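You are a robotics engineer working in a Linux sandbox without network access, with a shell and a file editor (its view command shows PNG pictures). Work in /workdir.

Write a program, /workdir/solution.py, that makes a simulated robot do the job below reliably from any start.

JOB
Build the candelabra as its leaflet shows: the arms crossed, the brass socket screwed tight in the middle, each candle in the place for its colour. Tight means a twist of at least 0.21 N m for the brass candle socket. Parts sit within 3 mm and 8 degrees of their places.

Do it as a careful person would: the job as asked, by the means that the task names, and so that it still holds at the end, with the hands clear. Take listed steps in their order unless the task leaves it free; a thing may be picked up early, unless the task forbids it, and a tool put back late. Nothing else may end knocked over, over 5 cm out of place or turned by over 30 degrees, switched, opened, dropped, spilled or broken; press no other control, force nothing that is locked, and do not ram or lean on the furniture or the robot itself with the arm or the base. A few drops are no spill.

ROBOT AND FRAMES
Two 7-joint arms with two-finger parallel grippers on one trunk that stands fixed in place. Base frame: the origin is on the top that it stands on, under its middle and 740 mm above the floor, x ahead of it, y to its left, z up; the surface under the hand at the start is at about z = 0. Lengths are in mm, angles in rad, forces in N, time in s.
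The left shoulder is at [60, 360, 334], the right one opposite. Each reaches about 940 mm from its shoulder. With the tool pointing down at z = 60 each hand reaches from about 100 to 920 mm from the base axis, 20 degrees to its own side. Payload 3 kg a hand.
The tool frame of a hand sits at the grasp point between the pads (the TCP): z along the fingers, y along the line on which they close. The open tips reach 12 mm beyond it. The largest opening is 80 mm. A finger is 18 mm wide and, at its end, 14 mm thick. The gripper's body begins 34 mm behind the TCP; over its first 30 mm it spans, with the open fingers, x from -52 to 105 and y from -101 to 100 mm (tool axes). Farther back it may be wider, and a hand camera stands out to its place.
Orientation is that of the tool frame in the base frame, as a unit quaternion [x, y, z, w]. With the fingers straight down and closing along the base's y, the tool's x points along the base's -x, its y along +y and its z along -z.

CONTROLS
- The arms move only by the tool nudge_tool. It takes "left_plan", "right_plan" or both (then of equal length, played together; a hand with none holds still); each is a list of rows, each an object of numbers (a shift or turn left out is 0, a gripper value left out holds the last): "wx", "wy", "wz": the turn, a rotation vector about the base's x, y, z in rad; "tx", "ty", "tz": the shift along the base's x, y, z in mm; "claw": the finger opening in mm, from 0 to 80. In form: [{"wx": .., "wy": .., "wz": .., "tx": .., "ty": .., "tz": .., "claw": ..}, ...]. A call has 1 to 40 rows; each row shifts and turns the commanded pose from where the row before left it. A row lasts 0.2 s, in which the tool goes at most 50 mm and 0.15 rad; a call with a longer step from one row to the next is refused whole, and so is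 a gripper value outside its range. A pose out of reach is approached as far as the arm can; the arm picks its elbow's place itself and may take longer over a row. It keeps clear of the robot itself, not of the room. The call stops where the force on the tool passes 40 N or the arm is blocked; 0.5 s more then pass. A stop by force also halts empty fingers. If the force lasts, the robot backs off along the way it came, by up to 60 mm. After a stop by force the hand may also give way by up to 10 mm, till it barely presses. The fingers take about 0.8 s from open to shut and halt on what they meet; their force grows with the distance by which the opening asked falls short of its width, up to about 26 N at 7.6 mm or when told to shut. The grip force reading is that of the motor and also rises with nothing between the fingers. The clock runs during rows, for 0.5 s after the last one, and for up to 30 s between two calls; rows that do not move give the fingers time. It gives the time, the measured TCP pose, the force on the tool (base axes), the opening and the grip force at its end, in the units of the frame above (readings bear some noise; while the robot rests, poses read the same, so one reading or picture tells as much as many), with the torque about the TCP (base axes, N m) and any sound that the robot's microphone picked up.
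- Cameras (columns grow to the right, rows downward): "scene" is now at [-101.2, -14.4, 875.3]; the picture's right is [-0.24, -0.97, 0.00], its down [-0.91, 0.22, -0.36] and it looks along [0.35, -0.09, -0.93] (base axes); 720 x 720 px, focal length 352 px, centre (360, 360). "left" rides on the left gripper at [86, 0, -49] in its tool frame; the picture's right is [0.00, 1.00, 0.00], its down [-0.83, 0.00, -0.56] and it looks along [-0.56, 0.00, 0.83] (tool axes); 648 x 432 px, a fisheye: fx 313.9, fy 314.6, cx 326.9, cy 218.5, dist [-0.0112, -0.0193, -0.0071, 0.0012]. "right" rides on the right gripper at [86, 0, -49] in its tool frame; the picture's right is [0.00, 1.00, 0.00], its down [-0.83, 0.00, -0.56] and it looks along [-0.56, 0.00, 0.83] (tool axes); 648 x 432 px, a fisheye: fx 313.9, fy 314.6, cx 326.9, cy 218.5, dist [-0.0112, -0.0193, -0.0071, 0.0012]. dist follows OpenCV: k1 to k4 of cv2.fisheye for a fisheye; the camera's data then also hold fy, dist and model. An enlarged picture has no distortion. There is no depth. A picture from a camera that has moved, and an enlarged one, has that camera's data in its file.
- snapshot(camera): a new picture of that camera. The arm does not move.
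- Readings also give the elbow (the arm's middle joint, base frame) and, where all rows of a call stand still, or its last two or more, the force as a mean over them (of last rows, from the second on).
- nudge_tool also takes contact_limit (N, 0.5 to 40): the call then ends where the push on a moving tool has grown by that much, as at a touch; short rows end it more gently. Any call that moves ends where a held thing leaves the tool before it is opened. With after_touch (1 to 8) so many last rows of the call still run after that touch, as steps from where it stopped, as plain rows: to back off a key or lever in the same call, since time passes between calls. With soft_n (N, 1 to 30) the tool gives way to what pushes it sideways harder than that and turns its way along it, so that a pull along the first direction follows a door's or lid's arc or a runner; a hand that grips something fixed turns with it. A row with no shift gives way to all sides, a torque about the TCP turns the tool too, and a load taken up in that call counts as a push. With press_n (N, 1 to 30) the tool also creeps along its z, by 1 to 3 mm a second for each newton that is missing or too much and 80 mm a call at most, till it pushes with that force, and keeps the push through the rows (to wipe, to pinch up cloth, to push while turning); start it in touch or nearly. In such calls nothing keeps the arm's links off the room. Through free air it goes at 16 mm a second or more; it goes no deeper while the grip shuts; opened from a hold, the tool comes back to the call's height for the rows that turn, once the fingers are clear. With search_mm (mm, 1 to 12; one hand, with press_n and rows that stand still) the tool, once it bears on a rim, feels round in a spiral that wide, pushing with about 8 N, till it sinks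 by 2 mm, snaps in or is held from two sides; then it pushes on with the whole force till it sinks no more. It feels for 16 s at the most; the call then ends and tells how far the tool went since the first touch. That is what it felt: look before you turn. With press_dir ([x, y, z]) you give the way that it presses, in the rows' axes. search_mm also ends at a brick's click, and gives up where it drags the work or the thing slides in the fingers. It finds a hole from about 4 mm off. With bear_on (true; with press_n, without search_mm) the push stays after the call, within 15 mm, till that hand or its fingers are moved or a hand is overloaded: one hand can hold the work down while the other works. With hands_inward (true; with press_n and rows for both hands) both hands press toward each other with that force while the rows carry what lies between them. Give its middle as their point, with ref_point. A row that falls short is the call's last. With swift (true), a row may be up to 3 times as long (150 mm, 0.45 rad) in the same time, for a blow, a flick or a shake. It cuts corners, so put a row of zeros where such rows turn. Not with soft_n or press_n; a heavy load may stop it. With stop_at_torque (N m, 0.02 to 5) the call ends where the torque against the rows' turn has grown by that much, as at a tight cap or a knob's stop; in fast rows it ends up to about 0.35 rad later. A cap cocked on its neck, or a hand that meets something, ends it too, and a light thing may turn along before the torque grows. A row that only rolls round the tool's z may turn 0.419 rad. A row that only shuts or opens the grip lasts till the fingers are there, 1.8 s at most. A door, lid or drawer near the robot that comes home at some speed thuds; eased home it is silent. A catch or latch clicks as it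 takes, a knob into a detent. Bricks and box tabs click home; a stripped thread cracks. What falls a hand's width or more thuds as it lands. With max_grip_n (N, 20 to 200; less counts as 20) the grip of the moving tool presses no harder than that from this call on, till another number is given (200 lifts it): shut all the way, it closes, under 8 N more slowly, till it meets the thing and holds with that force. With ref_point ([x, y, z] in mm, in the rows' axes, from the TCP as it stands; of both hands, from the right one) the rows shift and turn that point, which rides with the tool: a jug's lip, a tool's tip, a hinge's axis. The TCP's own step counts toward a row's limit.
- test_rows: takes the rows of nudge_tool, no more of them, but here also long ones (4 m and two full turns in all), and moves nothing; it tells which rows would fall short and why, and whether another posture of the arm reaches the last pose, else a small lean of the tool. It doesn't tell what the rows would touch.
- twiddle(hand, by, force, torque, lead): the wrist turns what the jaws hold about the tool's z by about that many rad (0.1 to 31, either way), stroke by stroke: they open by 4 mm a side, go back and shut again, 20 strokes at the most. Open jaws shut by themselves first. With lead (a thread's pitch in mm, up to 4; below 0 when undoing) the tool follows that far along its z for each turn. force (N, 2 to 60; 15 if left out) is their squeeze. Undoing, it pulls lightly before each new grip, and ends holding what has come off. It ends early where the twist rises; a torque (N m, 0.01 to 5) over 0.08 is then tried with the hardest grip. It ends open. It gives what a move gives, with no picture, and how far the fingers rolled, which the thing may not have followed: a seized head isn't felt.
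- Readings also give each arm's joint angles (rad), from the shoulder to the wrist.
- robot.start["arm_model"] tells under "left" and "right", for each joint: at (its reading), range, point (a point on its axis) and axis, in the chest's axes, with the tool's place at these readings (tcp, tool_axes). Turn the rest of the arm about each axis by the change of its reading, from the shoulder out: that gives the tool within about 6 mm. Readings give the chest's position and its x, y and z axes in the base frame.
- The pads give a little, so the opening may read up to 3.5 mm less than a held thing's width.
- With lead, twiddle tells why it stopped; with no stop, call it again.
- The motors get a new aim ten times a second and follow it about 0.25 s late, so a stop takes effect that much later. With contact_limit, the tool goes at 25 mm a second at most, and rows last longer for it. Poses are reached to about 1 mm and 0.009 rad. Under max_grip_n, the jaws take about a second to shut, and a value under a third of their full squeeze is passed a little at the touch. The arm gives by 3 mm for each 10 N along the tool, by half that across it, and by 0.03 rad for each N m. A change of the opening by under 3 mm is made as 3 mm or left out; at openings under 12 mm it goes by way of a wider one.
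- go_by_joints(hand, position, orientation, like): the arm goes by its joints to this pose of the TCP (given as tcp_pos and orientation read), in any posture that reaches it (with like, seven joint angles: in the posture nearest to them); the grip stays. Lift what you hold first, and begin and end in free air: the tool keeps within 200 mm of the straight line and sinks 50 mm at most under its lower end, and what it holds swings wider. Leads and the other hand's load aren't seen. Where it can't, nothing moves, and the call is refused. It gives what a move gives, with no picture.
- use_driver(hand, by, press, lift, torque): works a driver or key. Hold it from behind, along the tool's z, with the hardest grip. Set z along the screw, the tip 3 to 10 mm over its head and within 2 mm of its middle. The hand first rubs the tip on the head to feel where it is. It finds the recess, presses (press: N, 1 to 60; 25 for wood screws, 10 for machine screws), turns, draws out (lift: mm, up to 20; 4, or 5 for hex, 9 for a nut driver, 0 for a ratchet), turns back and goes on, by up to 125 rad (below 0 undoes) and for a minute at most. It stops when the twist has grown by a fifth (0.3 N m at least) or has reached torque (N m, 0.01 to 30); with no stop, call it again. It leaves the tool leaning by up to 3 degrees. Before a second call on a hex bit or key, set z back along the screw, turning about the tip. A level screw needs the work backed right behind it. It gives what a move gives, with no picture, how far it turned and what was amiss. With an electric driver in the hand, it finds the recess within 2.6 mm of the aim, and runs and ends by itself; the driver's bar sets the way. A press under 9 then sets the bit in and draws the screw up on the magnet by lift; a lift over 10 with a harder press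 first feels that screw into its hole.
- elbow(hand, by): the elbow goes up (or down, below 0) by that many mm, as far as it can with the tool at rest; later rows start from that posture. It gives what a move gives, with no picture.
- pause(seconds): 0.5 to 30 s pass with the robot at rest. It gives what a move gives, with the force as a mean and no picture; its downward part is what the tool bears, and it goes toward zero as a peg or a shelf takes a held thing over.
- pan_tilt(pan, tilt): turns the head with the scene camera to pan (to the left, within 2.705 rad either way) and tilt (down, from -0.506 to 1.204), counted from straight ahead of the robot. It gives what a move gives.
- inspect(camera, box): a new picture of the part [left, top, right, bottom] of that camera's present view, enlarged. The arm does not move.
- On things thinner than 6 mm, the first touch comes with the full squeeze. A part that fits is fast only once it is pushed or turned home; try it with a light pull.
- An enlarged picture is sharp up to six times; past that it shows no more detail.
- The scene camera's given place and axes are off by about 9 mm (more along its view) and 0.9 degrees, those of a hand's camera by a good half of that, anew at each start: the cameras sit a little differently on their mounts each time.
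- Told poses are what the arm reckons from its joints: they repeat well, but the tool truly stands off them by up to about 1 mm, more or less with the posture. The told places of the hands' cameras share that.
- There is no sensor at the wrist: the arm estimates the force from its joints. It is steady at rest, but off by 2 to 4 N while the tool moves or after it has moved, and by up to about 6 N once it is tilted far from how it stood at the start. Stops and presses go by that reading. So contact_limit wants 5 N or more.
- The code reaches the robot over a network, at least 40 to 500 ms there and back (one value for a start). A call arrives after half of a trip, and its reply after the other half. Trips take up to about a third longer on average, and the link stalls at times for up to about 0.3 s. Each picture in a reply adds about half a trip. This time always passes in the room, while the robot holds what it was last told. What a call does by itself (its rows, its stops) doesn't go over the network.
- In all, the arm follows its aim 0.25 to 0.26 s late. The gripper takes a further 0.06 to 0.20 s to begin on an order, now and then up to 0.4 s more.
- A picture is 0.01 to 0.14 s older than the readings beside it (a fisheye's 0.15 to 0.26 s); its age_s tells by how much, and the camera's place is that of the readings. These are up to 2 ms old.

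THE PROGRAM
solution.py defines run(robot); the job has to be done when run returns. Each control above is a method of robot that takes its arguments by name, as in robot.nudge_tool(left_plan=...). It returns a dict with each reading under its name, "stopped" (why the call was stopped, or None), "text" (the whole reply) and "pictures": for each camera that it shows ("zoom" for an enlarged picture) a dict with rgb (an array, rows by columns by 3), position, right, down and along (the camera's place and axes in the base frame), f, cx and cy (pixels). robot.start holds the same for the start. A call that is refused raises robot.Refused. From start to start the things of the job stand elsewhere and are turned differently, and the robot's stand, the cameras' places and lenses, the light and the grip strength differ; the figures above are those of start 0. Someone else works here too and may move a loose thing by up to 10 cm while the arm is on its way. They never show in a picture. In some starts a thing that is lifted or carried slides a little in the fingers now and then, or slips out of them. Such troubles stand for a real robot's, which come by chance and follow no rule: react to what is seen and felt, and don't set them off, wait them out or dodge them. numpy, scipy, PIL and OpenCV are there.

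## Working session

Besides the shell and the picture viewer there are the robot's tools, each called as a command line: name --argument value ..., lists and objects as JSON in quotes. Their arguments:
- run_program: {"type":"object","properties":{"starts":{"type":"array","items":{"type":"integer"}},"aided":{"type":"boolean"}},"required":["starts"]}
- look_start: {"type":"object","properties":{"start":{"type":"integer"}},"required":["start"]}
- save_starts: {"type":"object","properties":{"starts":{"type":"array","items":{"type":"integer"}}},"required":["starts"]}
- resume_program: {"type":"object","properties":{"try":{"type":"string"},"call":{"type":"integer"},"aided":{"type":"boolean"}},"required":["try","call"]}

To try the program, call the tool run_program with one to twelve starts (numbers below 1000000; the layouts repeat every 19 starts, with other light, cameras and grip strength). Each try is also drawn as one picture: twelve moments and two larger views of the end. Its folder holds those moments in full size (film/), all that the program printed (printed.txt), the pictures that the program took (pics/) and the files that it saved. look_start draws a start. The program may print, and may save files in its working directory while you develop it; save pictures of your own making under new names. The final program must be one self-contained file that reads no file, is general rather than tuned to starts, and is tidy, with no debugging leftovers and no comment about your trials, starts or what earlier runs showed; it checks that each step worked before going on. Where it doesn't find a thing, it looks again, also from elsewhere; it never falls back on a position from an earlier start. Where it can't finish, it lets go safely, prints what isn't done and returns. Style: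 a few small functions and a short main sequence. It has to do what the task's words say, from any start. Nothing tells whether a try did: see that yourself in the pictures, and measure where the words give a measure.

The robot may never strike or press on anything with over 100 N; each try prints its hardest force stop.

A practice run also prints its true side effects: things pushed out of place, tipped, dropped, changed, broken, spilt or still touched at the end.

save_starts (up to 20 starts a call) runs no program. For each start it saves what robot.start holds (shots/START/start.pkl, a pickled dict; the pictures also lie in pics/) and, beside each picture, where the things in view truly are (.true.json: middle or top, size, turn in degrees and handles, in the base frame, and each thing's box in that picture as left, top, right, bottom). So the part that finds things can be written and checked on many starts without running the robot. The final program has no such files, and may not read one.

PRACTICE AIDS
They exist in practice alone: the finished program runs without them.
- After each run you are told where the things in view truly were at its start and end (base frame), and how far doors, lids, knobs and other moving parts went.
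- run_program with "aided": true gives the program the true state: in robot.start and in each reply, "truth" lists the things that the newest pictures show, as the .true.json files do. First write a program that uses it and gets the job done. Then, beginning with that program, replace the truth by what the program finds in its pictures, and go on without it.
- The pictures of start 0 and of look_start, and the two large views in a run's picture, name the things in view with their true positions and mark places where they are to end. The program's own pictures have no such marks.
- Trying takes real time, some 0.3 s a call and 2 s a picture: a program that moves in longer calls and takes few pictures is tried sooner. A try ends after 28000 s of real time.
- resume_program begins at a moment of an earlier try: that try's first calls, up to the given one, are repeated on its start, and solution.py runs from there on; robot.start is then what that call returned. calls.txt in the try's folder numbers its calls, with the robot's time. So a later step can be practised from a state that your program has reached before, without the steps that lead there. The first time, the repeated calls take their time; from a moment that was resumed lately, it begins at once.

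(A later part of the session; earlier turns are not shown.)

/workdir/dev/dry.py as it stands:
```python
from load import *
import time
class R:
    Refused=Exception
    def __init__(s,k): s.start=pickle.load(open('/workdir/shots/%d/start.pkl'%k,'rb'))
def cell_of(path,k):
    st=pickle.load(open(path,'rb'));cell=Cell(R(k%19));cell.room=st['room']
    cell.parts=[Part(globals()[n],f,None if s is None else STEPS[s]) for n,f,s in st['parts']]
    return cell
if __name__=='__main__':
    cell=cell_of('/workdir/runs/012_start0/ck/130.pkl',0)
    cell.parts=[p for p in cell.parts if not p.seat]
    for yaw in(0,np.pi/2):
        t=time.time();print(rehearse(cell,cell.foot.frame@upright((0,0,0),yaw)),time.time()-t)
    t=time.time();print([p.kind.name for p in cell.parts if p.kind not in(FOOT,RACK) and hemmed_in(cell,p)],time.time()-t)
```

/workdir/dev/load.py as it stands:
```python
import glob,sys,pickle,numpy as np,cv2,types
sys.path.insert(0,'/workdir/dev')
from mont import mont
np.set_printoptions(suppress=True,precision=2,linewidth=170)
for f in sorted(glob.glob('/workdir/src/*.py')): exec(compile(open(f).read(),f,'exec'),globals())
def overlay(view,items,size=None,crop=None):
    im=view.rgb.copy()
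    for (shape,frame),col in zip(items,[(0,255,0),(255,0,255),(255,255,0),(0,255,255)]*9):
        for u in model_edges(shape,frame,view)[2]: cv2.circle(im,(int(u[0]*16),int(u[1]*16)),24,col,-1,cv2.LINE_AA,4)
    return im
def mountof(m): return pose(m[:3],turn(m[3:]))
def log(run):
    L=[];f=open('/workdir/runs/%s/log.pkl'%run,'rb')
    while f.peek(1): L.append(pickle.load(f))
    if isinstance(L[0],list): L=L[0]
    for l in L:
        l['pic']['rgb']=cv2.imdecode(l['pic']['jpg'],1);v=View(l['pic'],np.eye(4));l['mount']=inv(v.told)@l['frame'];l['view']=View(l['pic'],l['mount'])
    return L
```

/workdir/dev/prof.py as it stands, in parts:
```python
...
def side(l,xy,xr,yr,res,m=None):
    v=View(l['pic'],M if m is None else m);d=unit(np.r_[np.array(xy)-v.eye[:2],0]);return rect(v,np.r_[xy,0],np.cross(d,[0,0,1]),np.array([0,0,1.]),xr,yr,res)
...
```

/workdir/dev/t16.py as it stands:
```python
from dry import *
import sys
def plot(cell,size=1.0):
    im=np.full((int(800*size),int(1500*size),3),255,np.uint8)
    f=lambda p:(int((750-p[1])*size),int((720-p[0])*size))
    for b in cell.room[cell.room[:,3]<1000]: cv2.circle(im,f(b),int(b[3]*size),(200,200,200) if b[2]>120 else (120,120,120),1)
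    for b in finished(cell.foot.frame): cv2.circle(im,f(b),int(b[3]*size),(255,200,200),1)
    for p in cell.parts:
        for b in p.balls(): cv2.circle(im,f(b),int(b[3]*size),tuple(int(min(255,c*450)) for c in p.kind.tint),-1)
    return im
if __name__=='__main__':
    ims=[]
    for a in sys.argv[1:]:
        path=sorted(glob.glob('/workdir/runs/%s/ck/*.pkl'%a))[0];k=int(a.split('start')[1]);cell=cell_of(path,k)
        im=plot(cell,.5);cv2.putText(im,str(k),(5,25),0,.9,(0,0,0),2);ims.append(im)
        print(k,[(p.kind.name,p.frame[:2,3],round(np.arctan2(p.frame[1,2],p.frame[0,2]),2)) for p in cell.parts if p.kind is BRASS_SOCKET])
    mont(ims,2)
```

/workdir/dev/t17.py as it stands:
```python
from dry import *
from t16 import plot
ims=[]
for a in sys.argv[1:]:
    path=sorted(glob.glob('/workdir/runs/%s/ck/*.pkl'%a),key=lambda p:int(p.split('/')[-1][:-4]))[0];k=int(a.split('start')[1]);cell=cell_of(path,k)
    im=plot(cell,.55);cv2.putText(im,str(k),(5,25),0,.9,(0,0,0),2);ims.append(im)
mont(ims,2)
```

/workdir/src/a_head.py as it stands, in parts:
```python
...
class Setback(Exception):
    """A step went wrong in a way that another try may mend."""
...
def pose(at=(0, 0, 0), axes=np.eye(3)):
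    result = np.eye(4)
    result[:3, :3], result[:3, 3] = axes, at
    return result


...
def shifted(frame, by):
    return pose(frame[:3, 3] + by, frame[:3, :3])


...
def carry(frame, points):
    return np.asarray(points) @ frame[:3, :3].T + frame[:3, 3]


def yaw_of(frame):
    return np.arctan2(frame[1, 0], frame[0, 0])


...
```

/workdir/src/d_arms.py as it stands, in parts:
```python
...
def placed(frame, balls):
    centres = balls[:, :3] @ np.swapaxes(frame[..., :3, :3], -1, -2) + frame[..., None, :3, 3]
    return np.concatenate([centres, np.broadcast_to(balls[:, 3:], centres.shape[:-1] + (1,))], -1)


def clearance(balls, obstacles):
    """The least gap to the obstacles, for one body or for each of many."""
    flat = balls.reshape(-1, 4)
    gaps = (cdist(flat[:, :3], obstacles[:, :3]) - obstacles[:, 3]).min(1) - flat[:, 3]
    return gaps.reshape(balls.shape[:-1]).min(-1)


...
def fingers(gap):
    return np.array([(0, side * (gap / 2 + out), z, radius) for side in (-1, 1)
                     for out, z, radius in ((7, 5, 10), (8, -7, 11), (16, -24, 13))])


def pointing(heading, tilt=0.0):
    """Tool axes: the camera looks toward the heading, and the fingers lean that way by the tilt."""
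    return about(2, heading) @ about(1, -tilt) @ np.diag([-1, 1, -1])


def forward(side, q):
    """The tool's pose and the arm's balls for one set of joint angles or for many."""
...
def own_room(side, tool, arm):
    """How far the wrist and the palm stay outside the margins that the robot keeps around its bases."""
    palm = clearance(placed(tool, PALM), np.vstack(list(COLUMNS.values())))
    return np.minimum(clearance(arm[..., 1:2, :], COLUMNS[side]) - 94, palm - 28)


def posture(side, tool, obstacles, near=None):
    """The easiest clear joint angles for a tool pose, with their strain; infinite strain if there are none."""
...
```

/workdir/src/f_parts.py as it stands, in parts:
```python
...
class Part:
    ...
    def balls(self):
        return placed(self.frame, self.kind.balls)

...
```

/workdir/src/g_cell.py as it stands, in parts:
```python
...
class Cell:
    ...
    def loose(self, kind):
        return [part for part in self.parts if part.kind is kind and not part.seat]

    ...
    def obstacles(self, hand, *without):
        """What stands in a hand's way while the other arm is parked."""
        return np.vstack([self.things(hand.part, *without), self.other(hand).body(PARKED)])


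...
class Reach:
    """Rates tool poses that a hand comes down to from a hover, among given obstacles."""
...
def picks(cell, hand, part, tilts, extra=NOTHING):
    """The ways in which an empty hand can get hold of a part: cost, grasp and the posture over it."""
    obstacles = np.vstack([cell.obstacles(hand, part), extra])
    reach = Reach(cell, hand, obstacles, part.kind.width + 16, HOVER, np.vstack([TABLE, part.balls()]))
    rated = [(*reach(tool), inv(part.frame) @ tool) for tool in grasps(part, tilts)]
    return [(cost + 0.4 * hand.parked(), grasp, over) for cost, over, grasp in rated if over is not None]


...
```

```bash
cd /workdir; awk '$1+0>=578 && $1+0<=600' runs/015_start16/log.txt | cut -c1-260; awk '$1+0>=353 && $1+0<=415' runs/017_start4/log.txt | grep -v "claw\|go_by" | sed 's/  */ /g; s/ F \[/ F[/; s/stopped in row/row/' | cut -c1-200
```

```text
 578  948.6| nudge r rows=2 by=[-0.37  0.31  0.    0.    0.    0.  ] -> [231.0, 8.0, 166.0] F [1.4, 1.5, 0.2] T [-0.36, 0.21, 0.07] gap 29.5 20.8   
 579  949.8| nudge r rows=2 by=[-0.37  0.31  0.    0.    0.    0.  ] -> [229.9, 8.4, 165.7] F [2.2, 0.9, -0.8] T [-0.27, 0.38, 0.07] gap 29.5 20.9   
 580  951.9| nudge r contact_limit=7 rows=6 by=[  0.    0.  -13.1   0.    0.    0. ] -> [231.4, 8.5, 157.0] F [5.1, -1.1, -0.4] T [-0.02, 0.42, 0.07] gap 29.5 21.6  STOPPED stopped in row 6 (right hand): the force on the tool changed by as much as was asked; t
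 581 1020.6| twidd r by=31 force=15 torque=0.06 lead=1.25 -> [231.6, 9.4, 154.4] F [3.0, 0.2, 0.3] T [-0.15, 0.42, -0.1] gap 46.4 0.0 q [ 0.78 -0.09  0.36  2.71  0.07  0.49 -0.48]  fingers rolled: 12.409 / strokes: 8
 582 1075.6| twidd r by=31 force=15 torque=0.06 lead=1.25 -> [231.8, 9.0, 152.4] F [1.2, -0.2, -1.2] T [-0.03, 0.38, -0.07] gap 45.4 0.1 q [ 0.75 -0.08  0.4   2.71  0.08  0.49 -1.19] STOPPED the twist at the wrist rose to the torque asked for fingers rolled: 8
 583 1077.8| nudge r rows=7 by=[ 0.  0. 45.  0.  0.  0.] -> [231.5, 8.3, 197.2] F [2.0, 0.8, -2.2] T [-0.19, 0.4, -0.14] gap 45.4 0.0   
 584 1077.8|    fit arms LONG_ARM pic 584 [231.41   8.36  64.07] yaw 2.153 lean 0.000 moved [-0.42 -0.77  0.17] seen 0.30
 585 1077.8|    fit arms SHORT_ARM pic 585 [231.64   8.11  98.64] yaw -2.521 lean 0.000 moved [-0.19 -1.02 -0.26] seen 0.39
 586 1081.5| nudge r rows=5 by=[  0.   0. -45.   0.   0.   0.] -> [231.7, 9.2, 152.8] F [1.1, 0.3, -0.8] T [-0.04, 0.28, -0.08] gap 45.4 0.0   
 587 1082.9| nudge r rows=1 by=[0 0 0 0 0 0] claw=0.0 -> [231.5, 9.1, 152.9] F [0.4, 0.6, -0.6] T [-0.09, 0.31, -0.09] gap 28.5 21.1   
 588 1084.8| pause r seconds=1 -> [231.5, 9.1, 152.9] F [0.5, 0.3, -0.4] T [-0.12, 0.31, -0.11] gap 28.5 20.7   
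 588 1084.8| torque0 [-0.12  0.31 -0.11] [ 0.5  0.3 -0.4]
 589 1089.2| nudge r press_n=12 stop_at_torque=0.3 rows=12 by=[ 0.    0.    0.    0.    0.   -0.48] -> [231.6, 9.3, 152.6] F [-0.2, -3.9, 10.4] T [-0.17, 0.43, -0.14] gap 28.3 20.8   
 590 1091.1| pause r seconds=1 -> [231.6, 9.3, 152.6] F [-0.4, -4.0, 10.8] T [-0.15, 0.46, -0.12] gap 28.3 20.6   
 590 1091.1| torque [-0.15  0.46 -0.12] [-0.4 -4.  10.8] -1.35539924317048
 591 1095.9| nudge r press_n=12 stop_at_torque=0.3 rows=12 by=[ 0.    0.    0.    0.    0.   -0.48] -> [231.8, 9.3, 152.5] F [0.3, -1.0, 11.1] T [-0.18, 0.45, -0.04] gap 28.3 20.7   
 592 1097.8| pause r seconds=1 -> [231.8, 9.4, 152.4] F [0.3, -0.9, 11.2] T [-0.15, 0.44, -0.05] gap 28.3 20.7   
 592 1097.8| torque [-0.15  0.44 -0.05] [ 0.3 -0.9 11.2] -1.8317799241826789
 593 1101.0| nudge r press_n=12 stop_at_torque=0.3 rows=12 by=[ 0.    0.    0.    0.    0.   -0.48] -> [231.7, 9.5, 152.1] F [1.1, -1.5, 13.3] T [-0.14, 0.69, -0.11] gap 28.3 21.6   
 594 1102.9| pause r seconds=1 -> [231.8, 9.5, 152.1] F [1.0, -1.4, 13.4] T [-0.16, 0.7, -0.14] gap 28.3 21.2   
 594 1102.9| torque [-0.16  0.7  -0.14] [ 1.  -1.4 13.4] -2.3144645078953747
 595 1104.8| nudge r rows=1 by=[0 0 0 0 0 0] claw=42.0 -> [231.7, 9.5, 152.1] F [3.6, 1.6, 0.2] T [-0.29, 0.64, -0.12] gap 42.4 0.1   
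 596 1106.6| pause r seconds=1 -> [231.7, 9.4, 152.1] F [3.6, 1.6, 0.2] T [-0.27, 0.63, -0.12] gap 42.4 0.1   
 596 1106.6| torque open [-0.27  0.63 -0.12] [3.6 1.6 0.2]
 597 1108.9| nudge r rows=7 by=[ 0.  0. 45.  0.  0.  0.] -> [230.9, 9.2, 191.9] F [2.3, -1.1, -1.3] T [0.11, 0.4, -0.25] gap 42.4 0.0   
 598 1108.9|    fit arms LONG_ARM pic 598 [231.48   8.76  63.88] yaw 2.154 lean 0.000 moved [-0.35 -0.37 -0.02] seen 0.44
 599 1108.9|    fit arms SHORT_ARM pic 599 [231.53   8.47  99.04] yaw -2.527 lean 0.000 moved [-0.31 -0.66  0.14] seen 0.28
 600 1112.5| nudge r rows=5 by=[  0.   0. -45.   0.   0.   0.] -> [230.9, 8.9, 146.9] F [2.3, 1.4, 0.3] T [-0.11, 0.49, 0.01] gap 42.4 0.0   
 353 459.8| fit sighted BRASS_SOCKET pic 353 [545.64 -76.1 127.62] yaw 1.593 lean 0.000 moved [-0.49 0.6 -0.28] seen 0.74
 353 459.8| SCREW 
 361 466.9| fit locate BRASS_SOCKET pic 361 [545.67 -76.28 127.44] yaw 1.593 lean 0.000 moved [-0.46 0.42 -0.46] seen 0.73
 362 468.5| nudge l rows=2 by=[ -0.46 0.42 -28.46 0. 0. 0. ] -> [546.3, -76.4, 179.0] F[-0.5, 0.8, 0.0] T [0.15, -0.03, 0.18] gap 46.2 0.0 
 363 470.2| nudge l contact_limit=10 rows=5 by=[ 0. 0. -22. 0. 0. 0.] -> [545.8, -76.6, 156.7] F[0.7, -0.7, -0.7] T [0.02, -0.12, -0.02] gap 46.2 0.0 
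 364 471.1| nudge l rows=1 by=[ 0. 0. -1.54 0. 0. 0. ] -> [545.4, -76.6, 155.6] F[0.8, -0.4, -0.2] T [0.16, 0.03, 0.09] gap 46.2 0.0 
 366 473.8| nudge l rows=1 by=[ 0. 0. -4. 0. 0. 0.] -> [545.2, -76.3, 155.3] F[-2.2, 2.4, 7.8] T [0.21, 0.1, 0.1] gap 29.9 31.2 
 367 475.3| nudge l stop_at_torque=0.18 rows=36 by=[ 0. 0. -0.57 0. 0. -2.88] -> [545.2, -76.3, 155.3] F[0.8, -0.5, -0.4] T [0.17, -0.3, 0.21] gap 29.6 30.4 STOPPED row 3 (left hand): the torque grew 
 367 475.3| stroke False twist 0.11 yaw -2.532
 369 477.5| nudge l rows=2 by=[ 0.47 0.02 -0.4 0. -0. 0.18] -> [545.8, -76.1, 155.3] F[1.3, -1.5, -0.3] T [0.23, -0.01, 0.02] gap 41.8 0.2 
 371 480.2| nudge l rows=1 by=[ 0. 0. -4. 0. 0. 0.] -> [545.9, -76.1, 155.3] F[-1.7, 1.2, 7.6] T [0.28, 0.04, 0.04] gap 29.2 30.9 
 372 481.1| nudge l rows=1 by=[ 0. 0. 0. 0. 0. -0.03] -> [545.9, -76.1, 155.3] F[-1.5, 1.6, 7.5] T [0.21, 0.14, -0.02] gap 29.2 30.7 
 372 481.1| twist -0.06 yaw -2.388
 373 482.0| nudge l rows=1 by=[ 0. 0. 0. 0. 0. -0.03] -> [545.9, -76.1, 155.3] F[-1.5, 1.1, 7.7] T [0.29, 0.18, 0.05] gap 29.2 31.3 
 373 482.0| twist 0.01 yaw -2.414
 374 482.9| nudge l rows=1 by=[ 0. 0. 0. 0. 0. -0.03] -> [545.9, -76.1, 155.3] F[-1.7, 1.0, 7.4] T [0.35, 0.05, -0.02] gap 29.2 31.5 
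 374 482.9| twist -0.06 yaw -2.450
 375 483.8| nudge l rows=1 by=[ 0. 0. 0. 0. 0. -0.03] -> [546.0, -76.1, 155.3] F[-1.4, 1.6, 7.8] T [0.24, -0.02, 0.01] gap 29.2 31.0 
 375 483.8| twist -0.03 yaw -2.475
 376 484.7| nudge l rows=1 by=[ 0. 0. 0. 0. 0. -0.03] -> [546.0, -76.2, 155.3] F[-1.8, 1.0, 8.3] T [0.47, -0.07, 0.08] gap 29.2 30.7 
 376 484.7| twist 0.04 yaw -2.505
 377 485.6| nudge l rows=1 by=[ 0. 0. 0. 0. 0. -0.03] -> [546.0, -76.2, 155.3] F[-1.0, 1.2, 8.3] T [0.31, 0.15, -0.07] gap 29.2 30.9 
 377 485.6| twist -0.11 yaw -2.540
 378 486.5| nudge l rows=1 by=[ 0. 0. 0. 0. 0. -0.03] -> [546.0, -76.2, 155.3] F[-1.9, 0.2, 8.1] T [0.4, -0.06, 0.11] gap 29.2 31.2 
 378 486.5| twist 0.07 yaw -2.564
 379 487.4| nudge l rows=1 by=[ 0. 0. 0. 0. 0. -0.03] -> [546.0, -76.2, 155.2] F[-3.0, 1.2, 8.2] T [0.28, -0.23, 0.03] gap 29.2 30.6 
 379 487.4| twist -0.01 yaw -2.601
 380 488.3| nudge l rows=1 by=[ 0. 0. 0. 0. 0. -0.03] -> [546.1, -76.3, 155.2] F[-3.6, 0.9, 8.3] T [0.38, -0.1, 0.03] gap 29.2 31.1 
 380 488.3| twist -0.01 yaw -2.626
 381 489.2| nudge l rows=1 by=[ 0. 0. 0. 0. 0. -0.03] -> [546.1, -76.3, 155.2] F[-3.2, 1.5, 8.0] T [0.23, -0.05, 0.09] gap 29.2 30.8 
 381 489.2| twist 0.05 yaw -2.655
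 382 490.1| nudge l rows=1 by=[ 0. 0. 0. 0. 0. -0.03] -> [546.1, -76.3, 155.2] F[-3.0, 2.1, 7.8] T [0.08, -0.09, 0.06] gap 29.2 31.1 
 382 490.1| twist 0.02 yaw -2.684
 383 491.0| nudge l rows=1 by=[ 0. 0. 0. 0. 0. -0.03] -> [546.1, -76.3, 155.2] F[-2.1, 1.7, 7.7] T [0.25, -0.16, 0.12] gap 29.2 30.8 
 383 491.0| twist 0.08 yaw -2.719
 384 491.9| nudge l rows=1 by=[ 0. 0. 0. 0. 0. -0.03] -> [546.1, -76.3, 155.2] F[-2.2, 1.6, 8.3] T [0.28, -0.1, 0.11] gap 29.2 31.1 
 384 491.9| twist 0.07 yaw -2.743
 385 492.8| nudge l rows=1 by=[ 0. 0. 0. 0. 0. -0.03] -> [546.1, -76.4, 155.2] F[-2.4, 1.7, 8.3] T [0.21, -0.04, 0.08] gap 29.2 31.0 
 385 492.8| twist 0.04 yaw -2.777
 386 493.6| nudge l rows=1 by=[ 0. 0. 0. 0. 0. -0.03] -> [546.1, -76.4, 155.2] F[-2.5, 1.6, 7.7] T [0.25, 0.02, 0.09] gap 29.2 31.3 
 386 493.6| twist 0.05 yaw -2.806
 387 494.5| nudge l rows=1 by=[ 0. 0. 0. 0. 0. -0.03] -> [546.2, -76.4, 155.2] F[-2.8, 2.8, 7.4] T [0.06, -0.13, 0.1] gap 29.2 30.6 
 387 494.5| twist 0.06 yaw -2.836
 388 495.4| nudge l rows=1 by=[ 0. 0. 0. 0. 0. -0.03] -> [546.2, -76.4, 155.2] F[-2.7, 2.2, 7.4] T [0.22, -0.2, 0.08] gap 29.2 30.8 
 388 495.4| twist 0.04 yaw -2.867
 389 496.3| nudge l rows=1 by=[ 0. 0. 0. 0. 0. -0.03] -> [546.2, -76.5, 155.1] F[-2.3, 2.7, 7.6] T [0.21, -0.19, 0.24] gap 29.2 31.0 
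 389 496.3| twist 0.20 yaw -2.897
 390 497.2| nudge l rows=1 by=[ 0. 0. 0. 0. 0. -0.03] -> [546.2, -76.5, 155.1] F[-3.4, 3.2, 7.9] T [0.16, -0.19, 0.23] gap 29.2 30.7 
 390 497.2| twist 0.19 yaw -2.929
 391 498.1| nudge l rows=1 by=[ 0. 0. 0. 0. 0. -0.03] -> [546.2, -76.5, 155.1] F[-3.7, 2.9, 8.3] T [0.15, -0.32, 0.16] gap 29.2 30.3 
 391 498.1| twist 0.12 yaw -2.953
 392 499.0| nudge l rows=1 by=[ 0. 0. 0. 0. 0. -0.03] -> [546.2, -76.5, 155.1] F[-2.8, 2.9, 8.1] T [0.12, -0.4, 0.1] gap 29.2 31.4 
 392 499.0| twist 0.06 yaw -2.983
 393 499.9| nudge l rows=1 by=[ 0. 0. 0. 0. 0. -0.03] -> [546.3, -76.6, 155.1] F[-4.2, 3.1, 8.0] T [0.05, -0.19, 0.09] gap 29.2 31.0 
 393 499.9| twist 0.05 yaw -3.018
 394 500.9| nudge l rows=1 by=[ 0. 0. 0. 0. 0. -0.03] -> [546.3, -76.6, 155.1] F[-3.8, 2.8, 7.2] T [0.18, -0.05, 0.18] gap 29.2 31.2 
 394 500.9| twist 0.14 yaw -3.048
 395 501.8| nudge l rows=1 by=[ 0. 0. 0. 0. 0. -0.03] -> [546.3, -76.6, 155.1] F[-3.2, 2.8, 6.7] T [0.2, -0.15, 0.34] gap 29.2 31.1 
 395 501.8| twist 0.30 yaw -3.078
 396 502.6| nudge l rows=1 by=[ 0. 0. 0. 0. 0. -0.03] -> [546.3, -76.5, 154.8] F[-3.1, 2.9, 7.1] T [-0.04, -0.04, 0.19] gap 29.2 30.4 
 396 502.6| twist 0.15 yaw -3.110
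 396 502.6| stroke False twist 0.15 yaw -3.110
 398 505.8| nudge l rows=5 by=[ 0. 0. 40. 0. 0. 0.] -> [545.7, -76.3, 190.3] F[-0.2, -0.5, -1.1] T [0.29, -0.24, -0.05] gap 42.2 0.0 
 399 505.8| fit sighted BRASS_SOCKET pic 399 [545.77 -76.64 127.62] yaw 1.593 lean 0.001 moved [-0.36 0.07 4.72] seen 0.73
 403 508.7| fit sighted BRASS_SOCKET pic 403 [545.98 -76.58 127.43] yaw 1.593 lean 0.002 moved [-0.16 0.12 4.53] seen 0.77
 407 513.6| fit sighted BRASS_SOCKET pic 407 [546. -76.31 127.51] yaw 1.593 lean 0.001 moved [-0.13 0.4 4.61] seen 0.71
 407 513.6| PRINT Setback: the brass socket is not in its place
 407 513.6| RECOVER 
 411 517.4| fit track_foot peg pic 411 [545.83 -76.81 -0.15] yaw 1.593 lean 0.000 moved [-0.3 -0.11 -0.15] seen 0.38
 415 521.3| fit orient_arm LONG_ARM pic 415 [545.77 -76.43 63.79] yaw 1.677 lean 0.000 moved [-0.05 0.38 -0.11] seen 0.52
```

```bash
cd /workdir/dev; (timeout 550 python mock.py 017_start8 017_start14 > m1.txt 2>&1 &  timeout 550 python mock.py 017_start7 017_start12 017_start3 > m2.txt 2>&1; wait); cut -c1-200 m1.txt m2.txt; python t17.py 017_start8 017_start14 017_start7 017_start3
```

```text
== 017_start8
  rehearse [239. -10.] 0.04 1.92
  rehearse [239. -10.] 1.61 1.8
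Setback: no clear way for the left arm
  rehearse [239. -10.] 1.61 1.93
  rehearse [239. -10.] -3.1 2.62
Setback: no clear way for the left arm
  rehearse [239. -10.] 1.61 2.18
  rehearse [239. -10.] -3.1 3.16
Setback: no clear way for the left arm
  rehearse [239. -10.] 1.61 2.48
  rehearse [239. -10.] -3.1 3.54
Setback: no clear way for the left arm
  rehearse [239. -10.] 1.61 2.89
  rehearse [239. -10.] -3.1 3.02
Setback: no clear way for the left arm
  rehearse [239. -10.] 1.61 2.52
  rehearse [239. -10.] -3.1 3.6
Setback: no clear way for the left arm
Not done (gave up after six tries): long bead, long arm, round bead, short arm, brass collar, drip pan, brass socket, drip pan, drip pan, drip pan, drip pan, silver socket, silver socket, silver socke
   
   sim 100 s, calls 43, oracle 26, cpu 52 s
      hits
== 017_start14
  rehearse [ 372. -104.] -0.11 1.24
  rehearse [ 372. -104.] 1.46 1.39
Setback: no clear way for the left arm
  rehearse [ 372. -104.] -0.11 1.4
  rehearse [ 372. -104.] 1.46 1.99
  aside short arm [ 36. 144.] -> [530. 340.] 
  aside drip pan [255. -87.] -> [570. -20.] 
  aside brass socket [385. 335.] -> [550. 240.] 
  aside silver socket [ 354. -208.] -> [ 390. -360.] 
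  stroke ('left', np.float64(-2.88), np.float64(4.5))
   r2.8 r0.6 l1.7 l0.5 r1.5 r0.6 l0.7 l0.8 l1.0 r1.6 r4.2 r1.2 l0.9 r1.8 r3.2 r1.3 r0.4 r1.1 r0.6 l0.8
   sim 1087 s, calls 409, oracle 105, cpu 33 s
      hits
== 017_start7
  rehearse [364. 103.] 0.0 0.96
  rehearse [364. 103.] 1.57 1.05
  aside short arm [243. 331.] -> [250. 260.] 
  aside drip pan [ 148. -260.] -> [ 390. -180.] 
  aside brass socket [351. 376.] -> [570. 160.] 
  aside long arm [ 56. 178.] -> [170.  40.] 
  stroke ('right', np.float64(-2.88), np.float64(4.5))
   l0.5 r0.9 l1.4 r0.9 r3.3 r0.7 r0.3 r1.3 r1.5 r3.1 l4.3 l0.7 r2.0 l1.8 l0.4 l1.3 l1.2 l0.5 l0.9 l2.0
   sim 1095 s, calls 412, oracle 102, cpu 24 s
      hits
      (88, 'nudge', -1, array([170.,  40.,  59.]), [], 2)
      (89, 'joints', -1, array([170.,  40.,  59.]), [], 2)
      (276, 'nudge', -5, array([121., -80.,  59.]), [], 2)
      (277, 'joints', -5, array([121., -80.,  59.]), [], 2)
== 017_start12
  rehearse [230. -44.] -0.01 2.83
  rehearse [230. -44.] 1.56 2.06
  aside brass socket [248. 196.] -> [370. 400.] lies
  aside silver socket [ 203. -320.] -> [ 370. -300.] 
  aside silver socket [ 377. -386.] -> [ 350. -400.] 
  aside long arm [330. 222.] -> [530. 400.] 
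  aside brass socket [370. 400.] -> [450. 400.] 
  stroke ('right', np.float64(-2.88), np.float64(5.7))
  aside drip pan [ 194. -503.] -> [ 350. -220.] 
   l0.8 l0.4 l0.3 r2.2 l1.4 l0.4 l0.7 l2.3 l1.5 r5.0 r3.3 r0.7 l1.4 r3.3 r3.2 r1.9 r1.6 r0.6 r1.4 l1.5
   sim 1201 s, calls 454, oracle 109, cpu 34 s
      hits
      (95, 'jump', array([ 1.18, -0.16, -0.01,  2.56, -0.  ,  0.74, -0.41]), array([-0.29,  0.02,  1.46,  2.6 , -0.03,  0.54, -0.39]))
      (107, 'jump', array([ 1.17, -0.17,  0.  ,  2.56,  0.  ,  0.75, -0.15]), array([ 2.18, -0.02, -1.01,  2.6 , -0.03,  0.55, -0.13]))
      (140, 'jump', array([ 1.12, -0.16,  0.05,  2.56,  0.01,  0.74,  1.15]), array([ 2.51,  0.01, -1.34,  2.6 ,  0.01,  0.54,  1.15]))
      (152, 'jump', array([ 1.14, -0.16,  0.03,  2.56,  0.01,  0.74,  0.63]), array([ 2.38,  0.  , -1.21,  2.6 ,  0.01,  0.54,  0.63]))
== 017_start3
  rehearse [221.  59.] -0.0 3.89
  rehearse [221.  59.] 1.57 1.95
  aside drip pan [ 110. -233.] -> [ 310. -160.] 
  aside brass socket [389. 386.] -> [430.  80.] 
  aside silver socket [ 214. -298.] -> [ 370. -300.] 
Setback: no way to move the long arm
Setback: no way to move the long arm
Setback: no way to move the long arm
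Setback: no way to move the long arm
Setback: no way to move the long arm
Setback: no way to move the long arm
Not done (gave up after six tries): long arm, round bead, short arm, brass collar, drip pan, brass socket, drip pan, drip pan, drip pan, drip pan, silver socket, silver socket, silver socket, silver s
   l1.5
   sim 182 s, calls 82, oracle 21, cpu 14 s
      hits
```

View /workdir/dev/a.png

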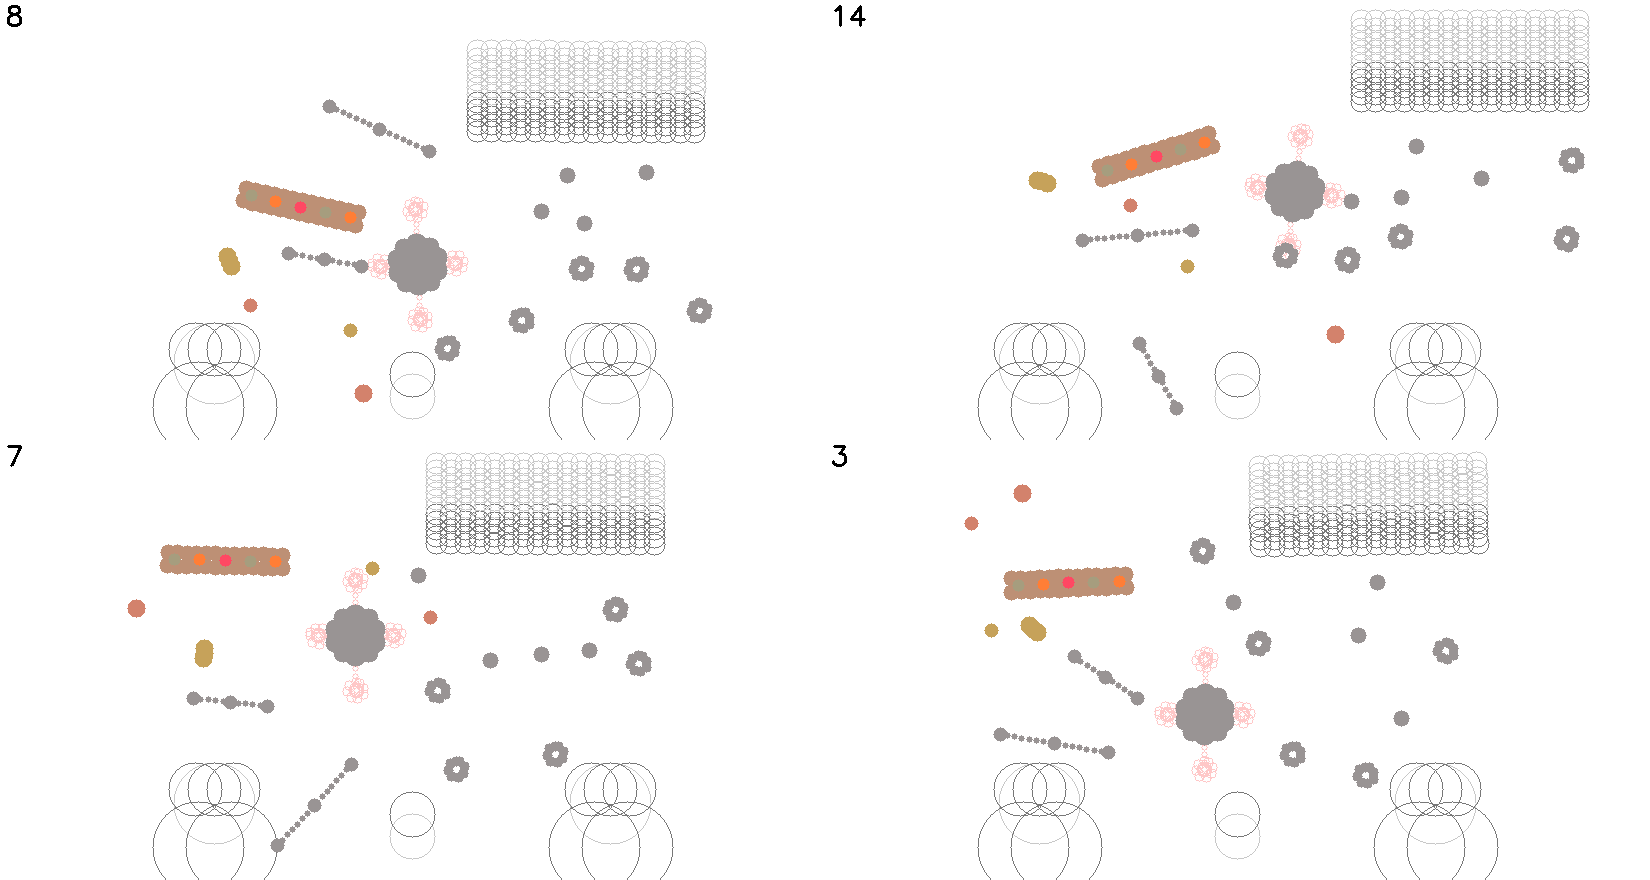

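```bash
cd /workdir/dev; cat > t23.py <<'E'
from dry import *
def cellk(a):
    path=sorted(glob.glob('/workdir/runs/%s/ck/*.pkl'%a),key=lambda p:int(p.split('/')[-1][:-4]))[0];c=cell_of(path,int(a.split('start')[1]))
    for h in c.hands: h.joints=PARKED;h.tool=forward(h.side,PARKED)[0]
    return c
def ht(T):
    return round(np.arctan2(T[0,1]*-1,T[1,1]),2),round(np.arcsin(np.clip(T[2,0],-1,1))*-1,2)
if __name__=='__main__':
  for a,kind in(('017_start8',ROUND_BEAD),('017_start14',SHORT_ARM),('017_start7',LONG_ARM),('017_start3',LONG_ARM)):
    c=cellk(a);p=c.loose(kind)[0];print(a,p.frame[:2,3],yaw_of(p.frame))
    for h in c.hands:
        for cost,g,q in sorted(picks(c,h,p,TILTS),key=lambda x:x[0])[:6]:
            T=p.frame@g;tool,arm=forward(h.side,q);ob=np.vstack([TABLE,c.obstacles(h)])
            print(' ',h.side,round(cost,1),ht(T),q,'room %.0f own %.0f'%(clearance(np.vstack([arm,placed(tool,PALM)]),ob),own_room(h.side,tool,arm)))
E
python t23.py
```

```text
017_start8 [ 4.49 88.77] -0.0003414517499974054
  right 3.8 (np.float64(0.79), np.float64(-0.7)) [0.88 0.6  0.65 2.18 0.13 1.01 0.65] room 8 own 25
  right 4.2 (np.float64(2.62), np.float64(-0.7)) [-0.4  -0.73  2.27  2.18  0.1   1.   -0.83] room 18 own 56
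  left 4.4 (np.float64(-0.79), np.float64(0.5)) [ 0.17 -0.58  2.31  2.74  2.43 -0.12 -0.67] room 23 own 55
  left 5.2 (np.float64(-1.05), np.float64(0.25)) [-0.28 -0.27  2.48  2.76  2.38 -0.1  -1.21] room 9 own 65
  left 5.6 (np.float64(-1.31), np.float64(0.25)) [-0.04 -0.28  2.26  2.82  2.27  0.01 -1.33] room 7 own 44
  left 5.7 (np.float64(-1.57), np.float64(0.25)) [ 0.12 -0.28  2.08  2.87  2.21  0.11 -1.53] room 8 own 29
  left 5.8 (np.float64(-2.09), np.float64(0.25)) [ 0.1   0.39  1.15  2.9  -2.08  0.18  1.17] room 8 own 16
  left 6.0 (np.float64(-0.79), np.float64(0.25)) [-0.53 -0.27  2.75  2.74  2.27 -0.19 -0.83] room 13 own 70
017_start14 [ 35.94 143.83] 0.5183374956017605
  right 5.1 (np.float64(0.02), np.float64(-0.7)) [0.43 0.8  0.96 2.3  0.07 0.55 1.21] room 12 own 8
  right 5.3 (np.float64(0.27), np.float64(-0.5)) [0.8  0.57 0.68 2.25 0.18 0.65 1.01] room 25 own -2
  right 5.4 (np.float64(-2.87), np.float64(0.5)) [ 0.7   0.62  0.77  2.25  0.07  0.64 -2.05] room 24 own -2
  right 6.5 (np.float64(0.52), np.float64(-0.5)) [1.07 0.52 0.44 2.16 0.27 0.81 0.75] room 18 own -6
  right 6.7 (np.float64(-2.62), np.float64(0.5)) [ 0.86  0.59  0.64  2.17  0.09  0.79 -2.27] room 21 own -6
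  left 5.5 (np.float64(-2.37), np.float64(0.25)) [ 0.17  0.27  1.02  2.9  -2.65 -0.02  1.43] room 27 own 19
  left 5.5 (np.float64(0.77), np.float64(-0.25)) [ 0.18  0.27  1.02  2.89 -2.66 -0.02 -1.69] room 25 own 19
  left 6.0 (np.float64(-2.62), np.float64(0.25)) [ 0.28  0.28  0.84  2.88 -2.5  -0.08  0.97] room 29 own 14
  left 6.1 (np.float64(0.52), np.float64(-0.25)) [ 0.28  0.28  0.84  2.88 -2.5  -0.08 -2.17] room 29 own 14
  left 6.1 (np.float64(-2.87), np.float64(0.25)) [ 0.54  0.25  0.58  2.85 -2.41 -0.16  0.65] room 20 own 6
  left 6.3 (np.float64(0.27), np.float64(-0.25)) [ 0.54  0.26  0.59  2.85 -2.45 -0.16 -2.45] room 20 own 6
017_start7 [ 56.24 177.8 ] 2.4047793428554187
  right 2.7 (np.float64(-0.49), np.float64(-0.7)) [0.37 0.88 0.99 2.38 0.01 0.14 1.61] room 12 own 20
  right 2.9 (np.float64(-0.49), np.float64(-0.5)) [0.7  0.61 0.78 2.35 0.34 0.19 1.51] room 8 own 12
  right 2.9 (np.float64(2.65), np.float64(0.5)) [ 0.76  0.58  0.74  2.34  0.47  0.21 -1.73] room 10 own 12
  right 4.1 (np.float64(-0.24), np.float64(-0.7)) [0.4  0.87 0.97 2.28 0.02 0.39 1.41] room 15 own -1
  right 5.1 (np.float64(-0.24), np.float64(-0.5)) [0.6  0.68 0.83 2.29 0.04 0.36 1.51] room 19 own -7
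  right 5.1 (np.float64(2.9), np.float64(0.5)) [ 0.6   0.68  0.84  2.29  0.04  0.36 -1.63] room 19 own -7
  left 3.3 (np.float64(2.4), np.float64(0.25)) [ 1.63  0.29 -0.41  2.77 -2.52 -0.4  -0.13] room 31 own 21
  left 3.6 (np.float64(2.15), np.float64(0.25)) [ 1.84  0.32 -0.56  2.74 -2.54 -0.43 -0.29] room 13 own 40
  left 4.8 (np.float64(-0.74), np.float64(-0.25)) [ 1.63  0.29 -0.41  2.77 -2.52 -0.4  -3.27] room 31 own 21
  left 5.0 (np.float64(2.65), np.float64(0.25)) [ 1.32  0.26 -0.17  2.8  -2.54 -0.35  0.07] room 29 own 2
  left 5.2 (np.float64(-0.99), np.float64(-0.7)) [-0.41  0.95  1.29  2.88 -0.89  1.16  1.01] room 12 own 22
  left 5.3 (np.float64(-0.49), np.float64(-0.25)) [ 1.32  0.26 -0.16  2.8  -2.54 -0.35 -3.07] room 29 own 2
017_start3 [167.87 333.  ] 1.401773843956039
```

```bash
cd /workdir/dev; cat > t24.py <<'E'
from t23 import *
def route2(side, start, goal, obstacles, load, chance):
    def room(q):
        tool, arm = forward(side, q)
        body = np.concatenate([arm, placed(tool, np.vstack([PALM, load]))], -2)
        return np.minimum(clearance(body, obstacles), own_room(side, tool, arm) + 10)
    stops = [start, goal] + [np.array([swing, 0, 0, 2.0, 0, 1.15, roll]) for swing in (-0.9, 0, 0.9) for roll in (-2, 0)]
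    for q, way in product((start, goal), DIRS):
        tool = forward(side, q)[0]
        for far in (50, 110, 180, 280):
            q = posture(side, shifted(tool, far * np.array(way)), obstacles, q)[0]
            if q is None:
                break
            stops.append(q)
    stops = np.array(stops[:2] + [q for q in stops[2:] if room(q) > 8]);usual=len(stops)
    blocked=set()
    for rnd in range(ROUNDS):
        detours = np.clip(chance.choice(stops, 60) + chance.normal(0, SPREAD, (60, 7)), LOWEST + 0.1, HIGHEST - 0.1)
        stops = np.vstack([stops, detours[room(detours) > 25]])
        need = np.minimum(room(stops) - 3, 20)
        toll = np.where(np.arange(len(stops)) < usual, 0.3, 1.5)
        lengths = cdist(stops, stops, 'chebyshev') + toll + toll[:, None]
        for a,b in blocked: lengths[a, b] = lengths[b, a] = 0
        while True:
            before, way = dijkstra(lengths, indices=0, return_predecessors=True)[1], [1]
            while way[0] > 0:
                way.insert(0, before[way[0]])
            if way[0] < 0: break
            for a, b in zip(way, way[1:]):
                if room(np.linspace(stops[a], stops[b], int(lengths[a, b] / 0.07))).min() < min(need[a], need[b]):
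                    lengths[a, b] = lengths[b, a] = 0;blocked.add((a,b))
                    break
            else:
                return stops[way]
    raise Setback('no')
if __name__=='__main__':
 for DIRS,ROUNDS,SPREAD in (([(0,0,1)],1,.4),([(0,0,1),(.8,0,.6)],1,.4),([(0,0,1),(.8,0,.6),(.7,.5,.5),(.7,-.5,.5)],1,.4),([(0,0,1),(.8,0,.6)],3,.3)):
  print(DIRS,ROUNDS,SPREAD)
  for a,kind in(('017_start8',ROUND_BEAD),('017_start14',SHORT_ARM),('017_start7',LONG_ARM)):
    c=cellk(a);p=c.loose(kind)[0];out=[]
    for h in c.hands:
        for cost,g,q in sorted(picks(c,h,p,TILTS),key=lambda x:x[0])[:4]:
            ob=np.vstack([TABLE,c.obstacles(h)]);t=time.process_time()
            try: n=len(route2(h.side,PARKED,q,ob,fingers(kind.width+16),c.chance))
            except Setback: n='X'
            out.append('%s%.1f:%s(%.1fs)'%(h.side[0],cost,n,time.process_time()-t))
    print(' ',a,*out)
E
timeout 550 python t24.py
```

```text
[(0, 0, 1)] 1 0.4
  017_start8 r3.8:4(0.5s) r4.2:X(3.1s) l4.4:X(3.1s) l5.2:X(2.5s) l5.6:X(2.8s) l5.7:X(2.6s)
  017_start14 r5.1:3(0.1s) r5.3:2(0.0s) r5.4:3(0.1s) r6.5:2(0.0s) l5.5:2(0.0s) l5.5:X(2.3s) l6.0:2(0.0s) l6.1:3(0.4s)
  017_start7 r2.7:3(0.1s) r2.9:3(0.0s) r2.9:3(0.0s) r4.1:3(0.1s) l3.3:3(0.2s) l3.6:3(0.2s) l4.8:3(0.4s) l5.0:2(0.0s)
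[(0, 0, 1), (0.8, 0, 0.6)] 1 0.4
  017_start8 r3.8:3(0.7s) r4.2:X(2.4s) l4.4:X(3.9s) l5.2:X(2.9s) l5.6:X(3.4s) l5.7:X(2.5s)
  017_start14 r5.1:3(0.1s) r5.3:2(0.1s) r5.4:3(0.2s) r6.5:2(0.1s) l5.5:2(0.0s) l5.5:3(0.1s) l6.0:2(0.0s) l6.1:3(0.1s)
  017_start7 r2.7:3(0.4s) r2.9:3(0.1s) r2.9:3(0.1s) r4.1:3(0.4s) l3.3:3(0.1s) l3.6:3(0.1s) l4.8:3(0.1s) l5.0:2(0.0s)
[(0, 0, 1), (0.8, 0, 0.6), (0.7, 0.5, 0.5), (0.7, -0.5, 0.5)] 1 0.4
  017_start8 r3.8:4(0.8s) r4.2:X(4.2s) l4.4:X(5.0s) l5.2:X(3.5s) l5.6:X(4.5s) l5.7:X(2.2s)
  017_start14 r5.1:3(0.1s) r5.3:2(0.1s) r5.4:3(0.3s) r6.5:2(0.1s) l5.5:2(0.1s) l5.5:3(0.2s) l6.0:2(0.1s) l6.1:3(0.1s)
  017_start7 r2.7:3(1.4s) r2.9:3(0.1s) r2.9:3(0.1s) r4.1:3(1.1s) l3.3:3(0.1s) l3.6:3(0.1s) l4.8:3(0.1s) l5.0:2(0.1s)
[(0, 0, 1), (0.8, 0, 0.6)] 3 0.3
  017_start8 r3.8:4(1.0s) r4.2:X(7.8s) l4.4:X(21.3s) l5.2:4(6.9s) l5.6:X(13.6s) l5.7:X(10.7s)
  017_start14 r5.1:3(0.1s) r5.3:2(0.0s) r5.4:3(0.1s) r6.5:2(0.0s) l5.5:2(0.0s) l5.5:3(0.1s) l6.0:2(0.0s) l6.1:3(0.1s)
  017_start7 r2.7:3(0.4s) r2.9:3(0.1s) r2.9:3(0.0s) r4.1:3(0.4s) l3.3:3(0.1s) l3.6:3(0.1s) l4.8:3(0.0s) l5.0:2(0.0s)
```

```bash
cd /workdir/dev; cat > t25.py <<'E'
from t23 import *
c=cellk('017_start3');p=c.loose(LONG_ARM)[0]
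for off,hs in ((-30,(0,)),(-45,(0,)),(-60,(0,)),(-75,(0,)),(-100,(-.5,-.25,0,.25,.5)),(45,(0,)),(75,(0,)),(100,(-.5,-.25,0,.25,.5))):
  out=[]
  for h in c.hands:
    reach=Reach(c,h,c.obstacles(h,p),28,HOVER,np.vstack([TABLE,p.balls()]))
    for a,b,tilt in product((0,np.pi),hs,TILTS):
        pads=carry(p.frame,(off,0,11));pads[2]=max(11,9*(np.cos(tilt)+abs(np.sin(tilt)))+1.8)
        T=pose(pads,pointing(yaw_of(p.frame)+a+b,tilt))@pose((0,0,-3));cost,q=reach(T)
        if q is not None: out.append((round(cost,1),h.side[0],round(a+b,2),tilt))
  print(off,[tuple(map(lambda x:x if isinstance(x,str) else float(x),o)) for o in sorted(out)[:5]])
E
python t25.py; cd ..; for r in runs/01[57]_start*; do grep -A12 "TAKE.*long arm" $r/log.txt | grep -A1 "claw=0.0" | sed 's/.*F \[\([^]]*\)\].*/\1/' | tr '\n' '|'; echo; done
```

```text
-30 []
-45 []
-60 [(6.9, 'r', 3.14, -0.7)]
-75 [(7.6, 'l', 0.0, 0.5), (8.0, 'l', 3.14, -0.5)]
-100 [(1.3, 'r', 0.25, 0.25), (1.5, 'r', 0.5, 0.25), (3.7, 'r', 3.14, -0.5), (4.0, 'l', 0.25, 0.25), (4.3, 'l', 0.5, 0.25)]
45 []
75 []
100 [(5.1, 'l', 2.89, 0.25), (5.5, 'l', 2.64, 0.25), (5.7, 'l', -0.25, -0.7), (6.2, 'l', 3.14, 0.5), (6.3, 'l', 0.0, -0.7)]






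-2.4, -0.3, 2.1|-1.3, 0.9, 0.8|




-0.9, -1.5, 0.5|-0.8, -0.6, -2.5|
```

```bash
cd /workdir; for f in runs/*/log.txt; do grep -n "left the tool" $f | while IFS=: read n rest; do echo "== $f"; head -n $n $f | grep "TAKE\|claw=0.0" | tail -2 | sed 's/  */ /g; s/ F \[.*gap/ gap/' | cut -c1-130; sed -n "$((n-1)),${n}p" $f | sed 's/  */ /g; s/ F \[.*gap/ gap/' | cut -c1-170; done; done
```

```text
== runs/012_start0/log.txt
 118 157.6| nudge r rows=1 by=[0 0 0 0 0 0] claw=0.0 -> [294.6, 277.7, 23.4] gap 25.2 25.8 
 140 190.1| nudge l rows=1 by=[0 0 0 0 0 0] claw=0.0 -> [252.7, -0.0, 13.7] gap 27.0 26.5 
 140 190.1| nudge l rows=1 by=[0 0 0 0 0 0] claw=0.0 -> [252.7, -0.0, 13.7] gap 27.0 26.5 
 141 191.7| nudge l rows=4 by=[ 0. 0. 45. 0. 0. 0.] -> [253.6, 0.6, 58.7] gap 0.0 18.7 STOPPED stopped in row 4 (left hand): the held thing left the tool; the commanded p
== runs/013_start0/log.txt
 140 190.0| nudge l rows=1 by=[0 0 0 0 0 0] claw=0.0 -> [252.8, -0.4, 14.0] gap 27.0 25.9 
 140 190.0| nudge l rows=1 by=[0 0 0 0 0 0] claw=0.0 -> [252.8, -0.4, 14.0] gap 27.0 25.9 
 141 191.7| nudge l rows=4 by=[ 0. 0. 45. 0. 0. 0.] -> [253.2, 0.2, 59.3] gap 0.0 18.2 STOPPED stopped in row 4 (left hand): the held thing left the tool; the commanded p
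== runs/017_start1/log.txt
 257 305.5| TAKE left short arm cost 4.6 at [302.36 473.68] -> [362.07 158.7 98.9 ]
 265 316.9| nudge l rows=1 by=[0 0 0 0 0 0] claw=0.0 -> [301.4, 474.0, 14.1] gap 26.9 28.8 
 268 320.2| go_by_joints left {'position': [444.21, 576.62, 172.14]} REFUSED it found no way there; nothing moved
 269 322.6| nudge l rows=14 by=[ 397.79 -133.2 25.59 0.14 -0.05 -0.58] -> [308.0, 702.1, 151.0] gap 0.0 19.8 STOPPED stopped in row 9 (left hand): the held thing left the
== runs/017_start1/log.txt
 566 747.9| TAKE left silver socket cost 0.7 at [339.35 -97.45] -> [461.91 155.44 75.9 ]
 573 757.5| nudge l rows=1 by=[0 0 0 0 0 0] claw=0.0 -> [340.7, -98.7, 29.1] gap 26.9 29.2 
 573 757.5| nudge l rows=1 by=[0 0 0 0 0 0] claw=0.0 -> [340.7, -98.7, 29.1] gap 26.9 29.2 
 574 759.0| nudge l rows=4 by=[ 0. 0. 45. 0. 0. 0.] -> [340.4, -98.1, 73.3] gap 0.0 22.4 STOPPED stopped in row 4 (left hand): the held thing left the tool; the commanded
== runs/017_start1/log.txt
1205 1499.0| TAKE right silver socket cost 1.6 at [231.5 1.05] -> [360.44 227.67 110.9 ]
1213 1510.3| nudge r rows=1 by=[0 0 0 0 0 0] claw=0.0 -> [231.5, 1.0, 29.2] gap 27.3 29.0 
1213 1510.3| nudge r rows=1 by=[0 0 0 0 0 0] claw=0.0 -> [231.5, 1.0, 29.2] gap 27.3 29.0 
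1214 1511.7| nudge r rows=4 by=[ 0. 0. 45. 0. 0. 0.] -> [231.7, 1.0, 73.7] gap 0.0 22.8 STOPPED stopped in row 4 (right hand): the held thing left the tool; the commanded
== runs/017_start4/log.txt
 612 826.4| TAKE right drip pan cost 4.0 at [ 395.93 -445.24] -> [ 556.79 -175.8 72.9 ]
 619 836.3| nudge r rows=1 by=[0 0 0 0 0 0] claw=0.0 -> [396.2, -445.2, 14.4] gap 43.9 30.8 
 624 845.0| fit measure_peg peg pic 624 [ 557.23 -177.6 64.07] yaw 1.675 lean 0.000 moved [ 0.44 -1.8 0.17] seen 0.58
 625 847.0| nudge r rows=5 by=[ 0.62 -1.7 -46.68 0. -0. -0. ] -> [557.1, -177.5, 131.2] gap 12.9 0.1 STOPPED stopped in row 5 (right hand): the held thing left the tool; 
```

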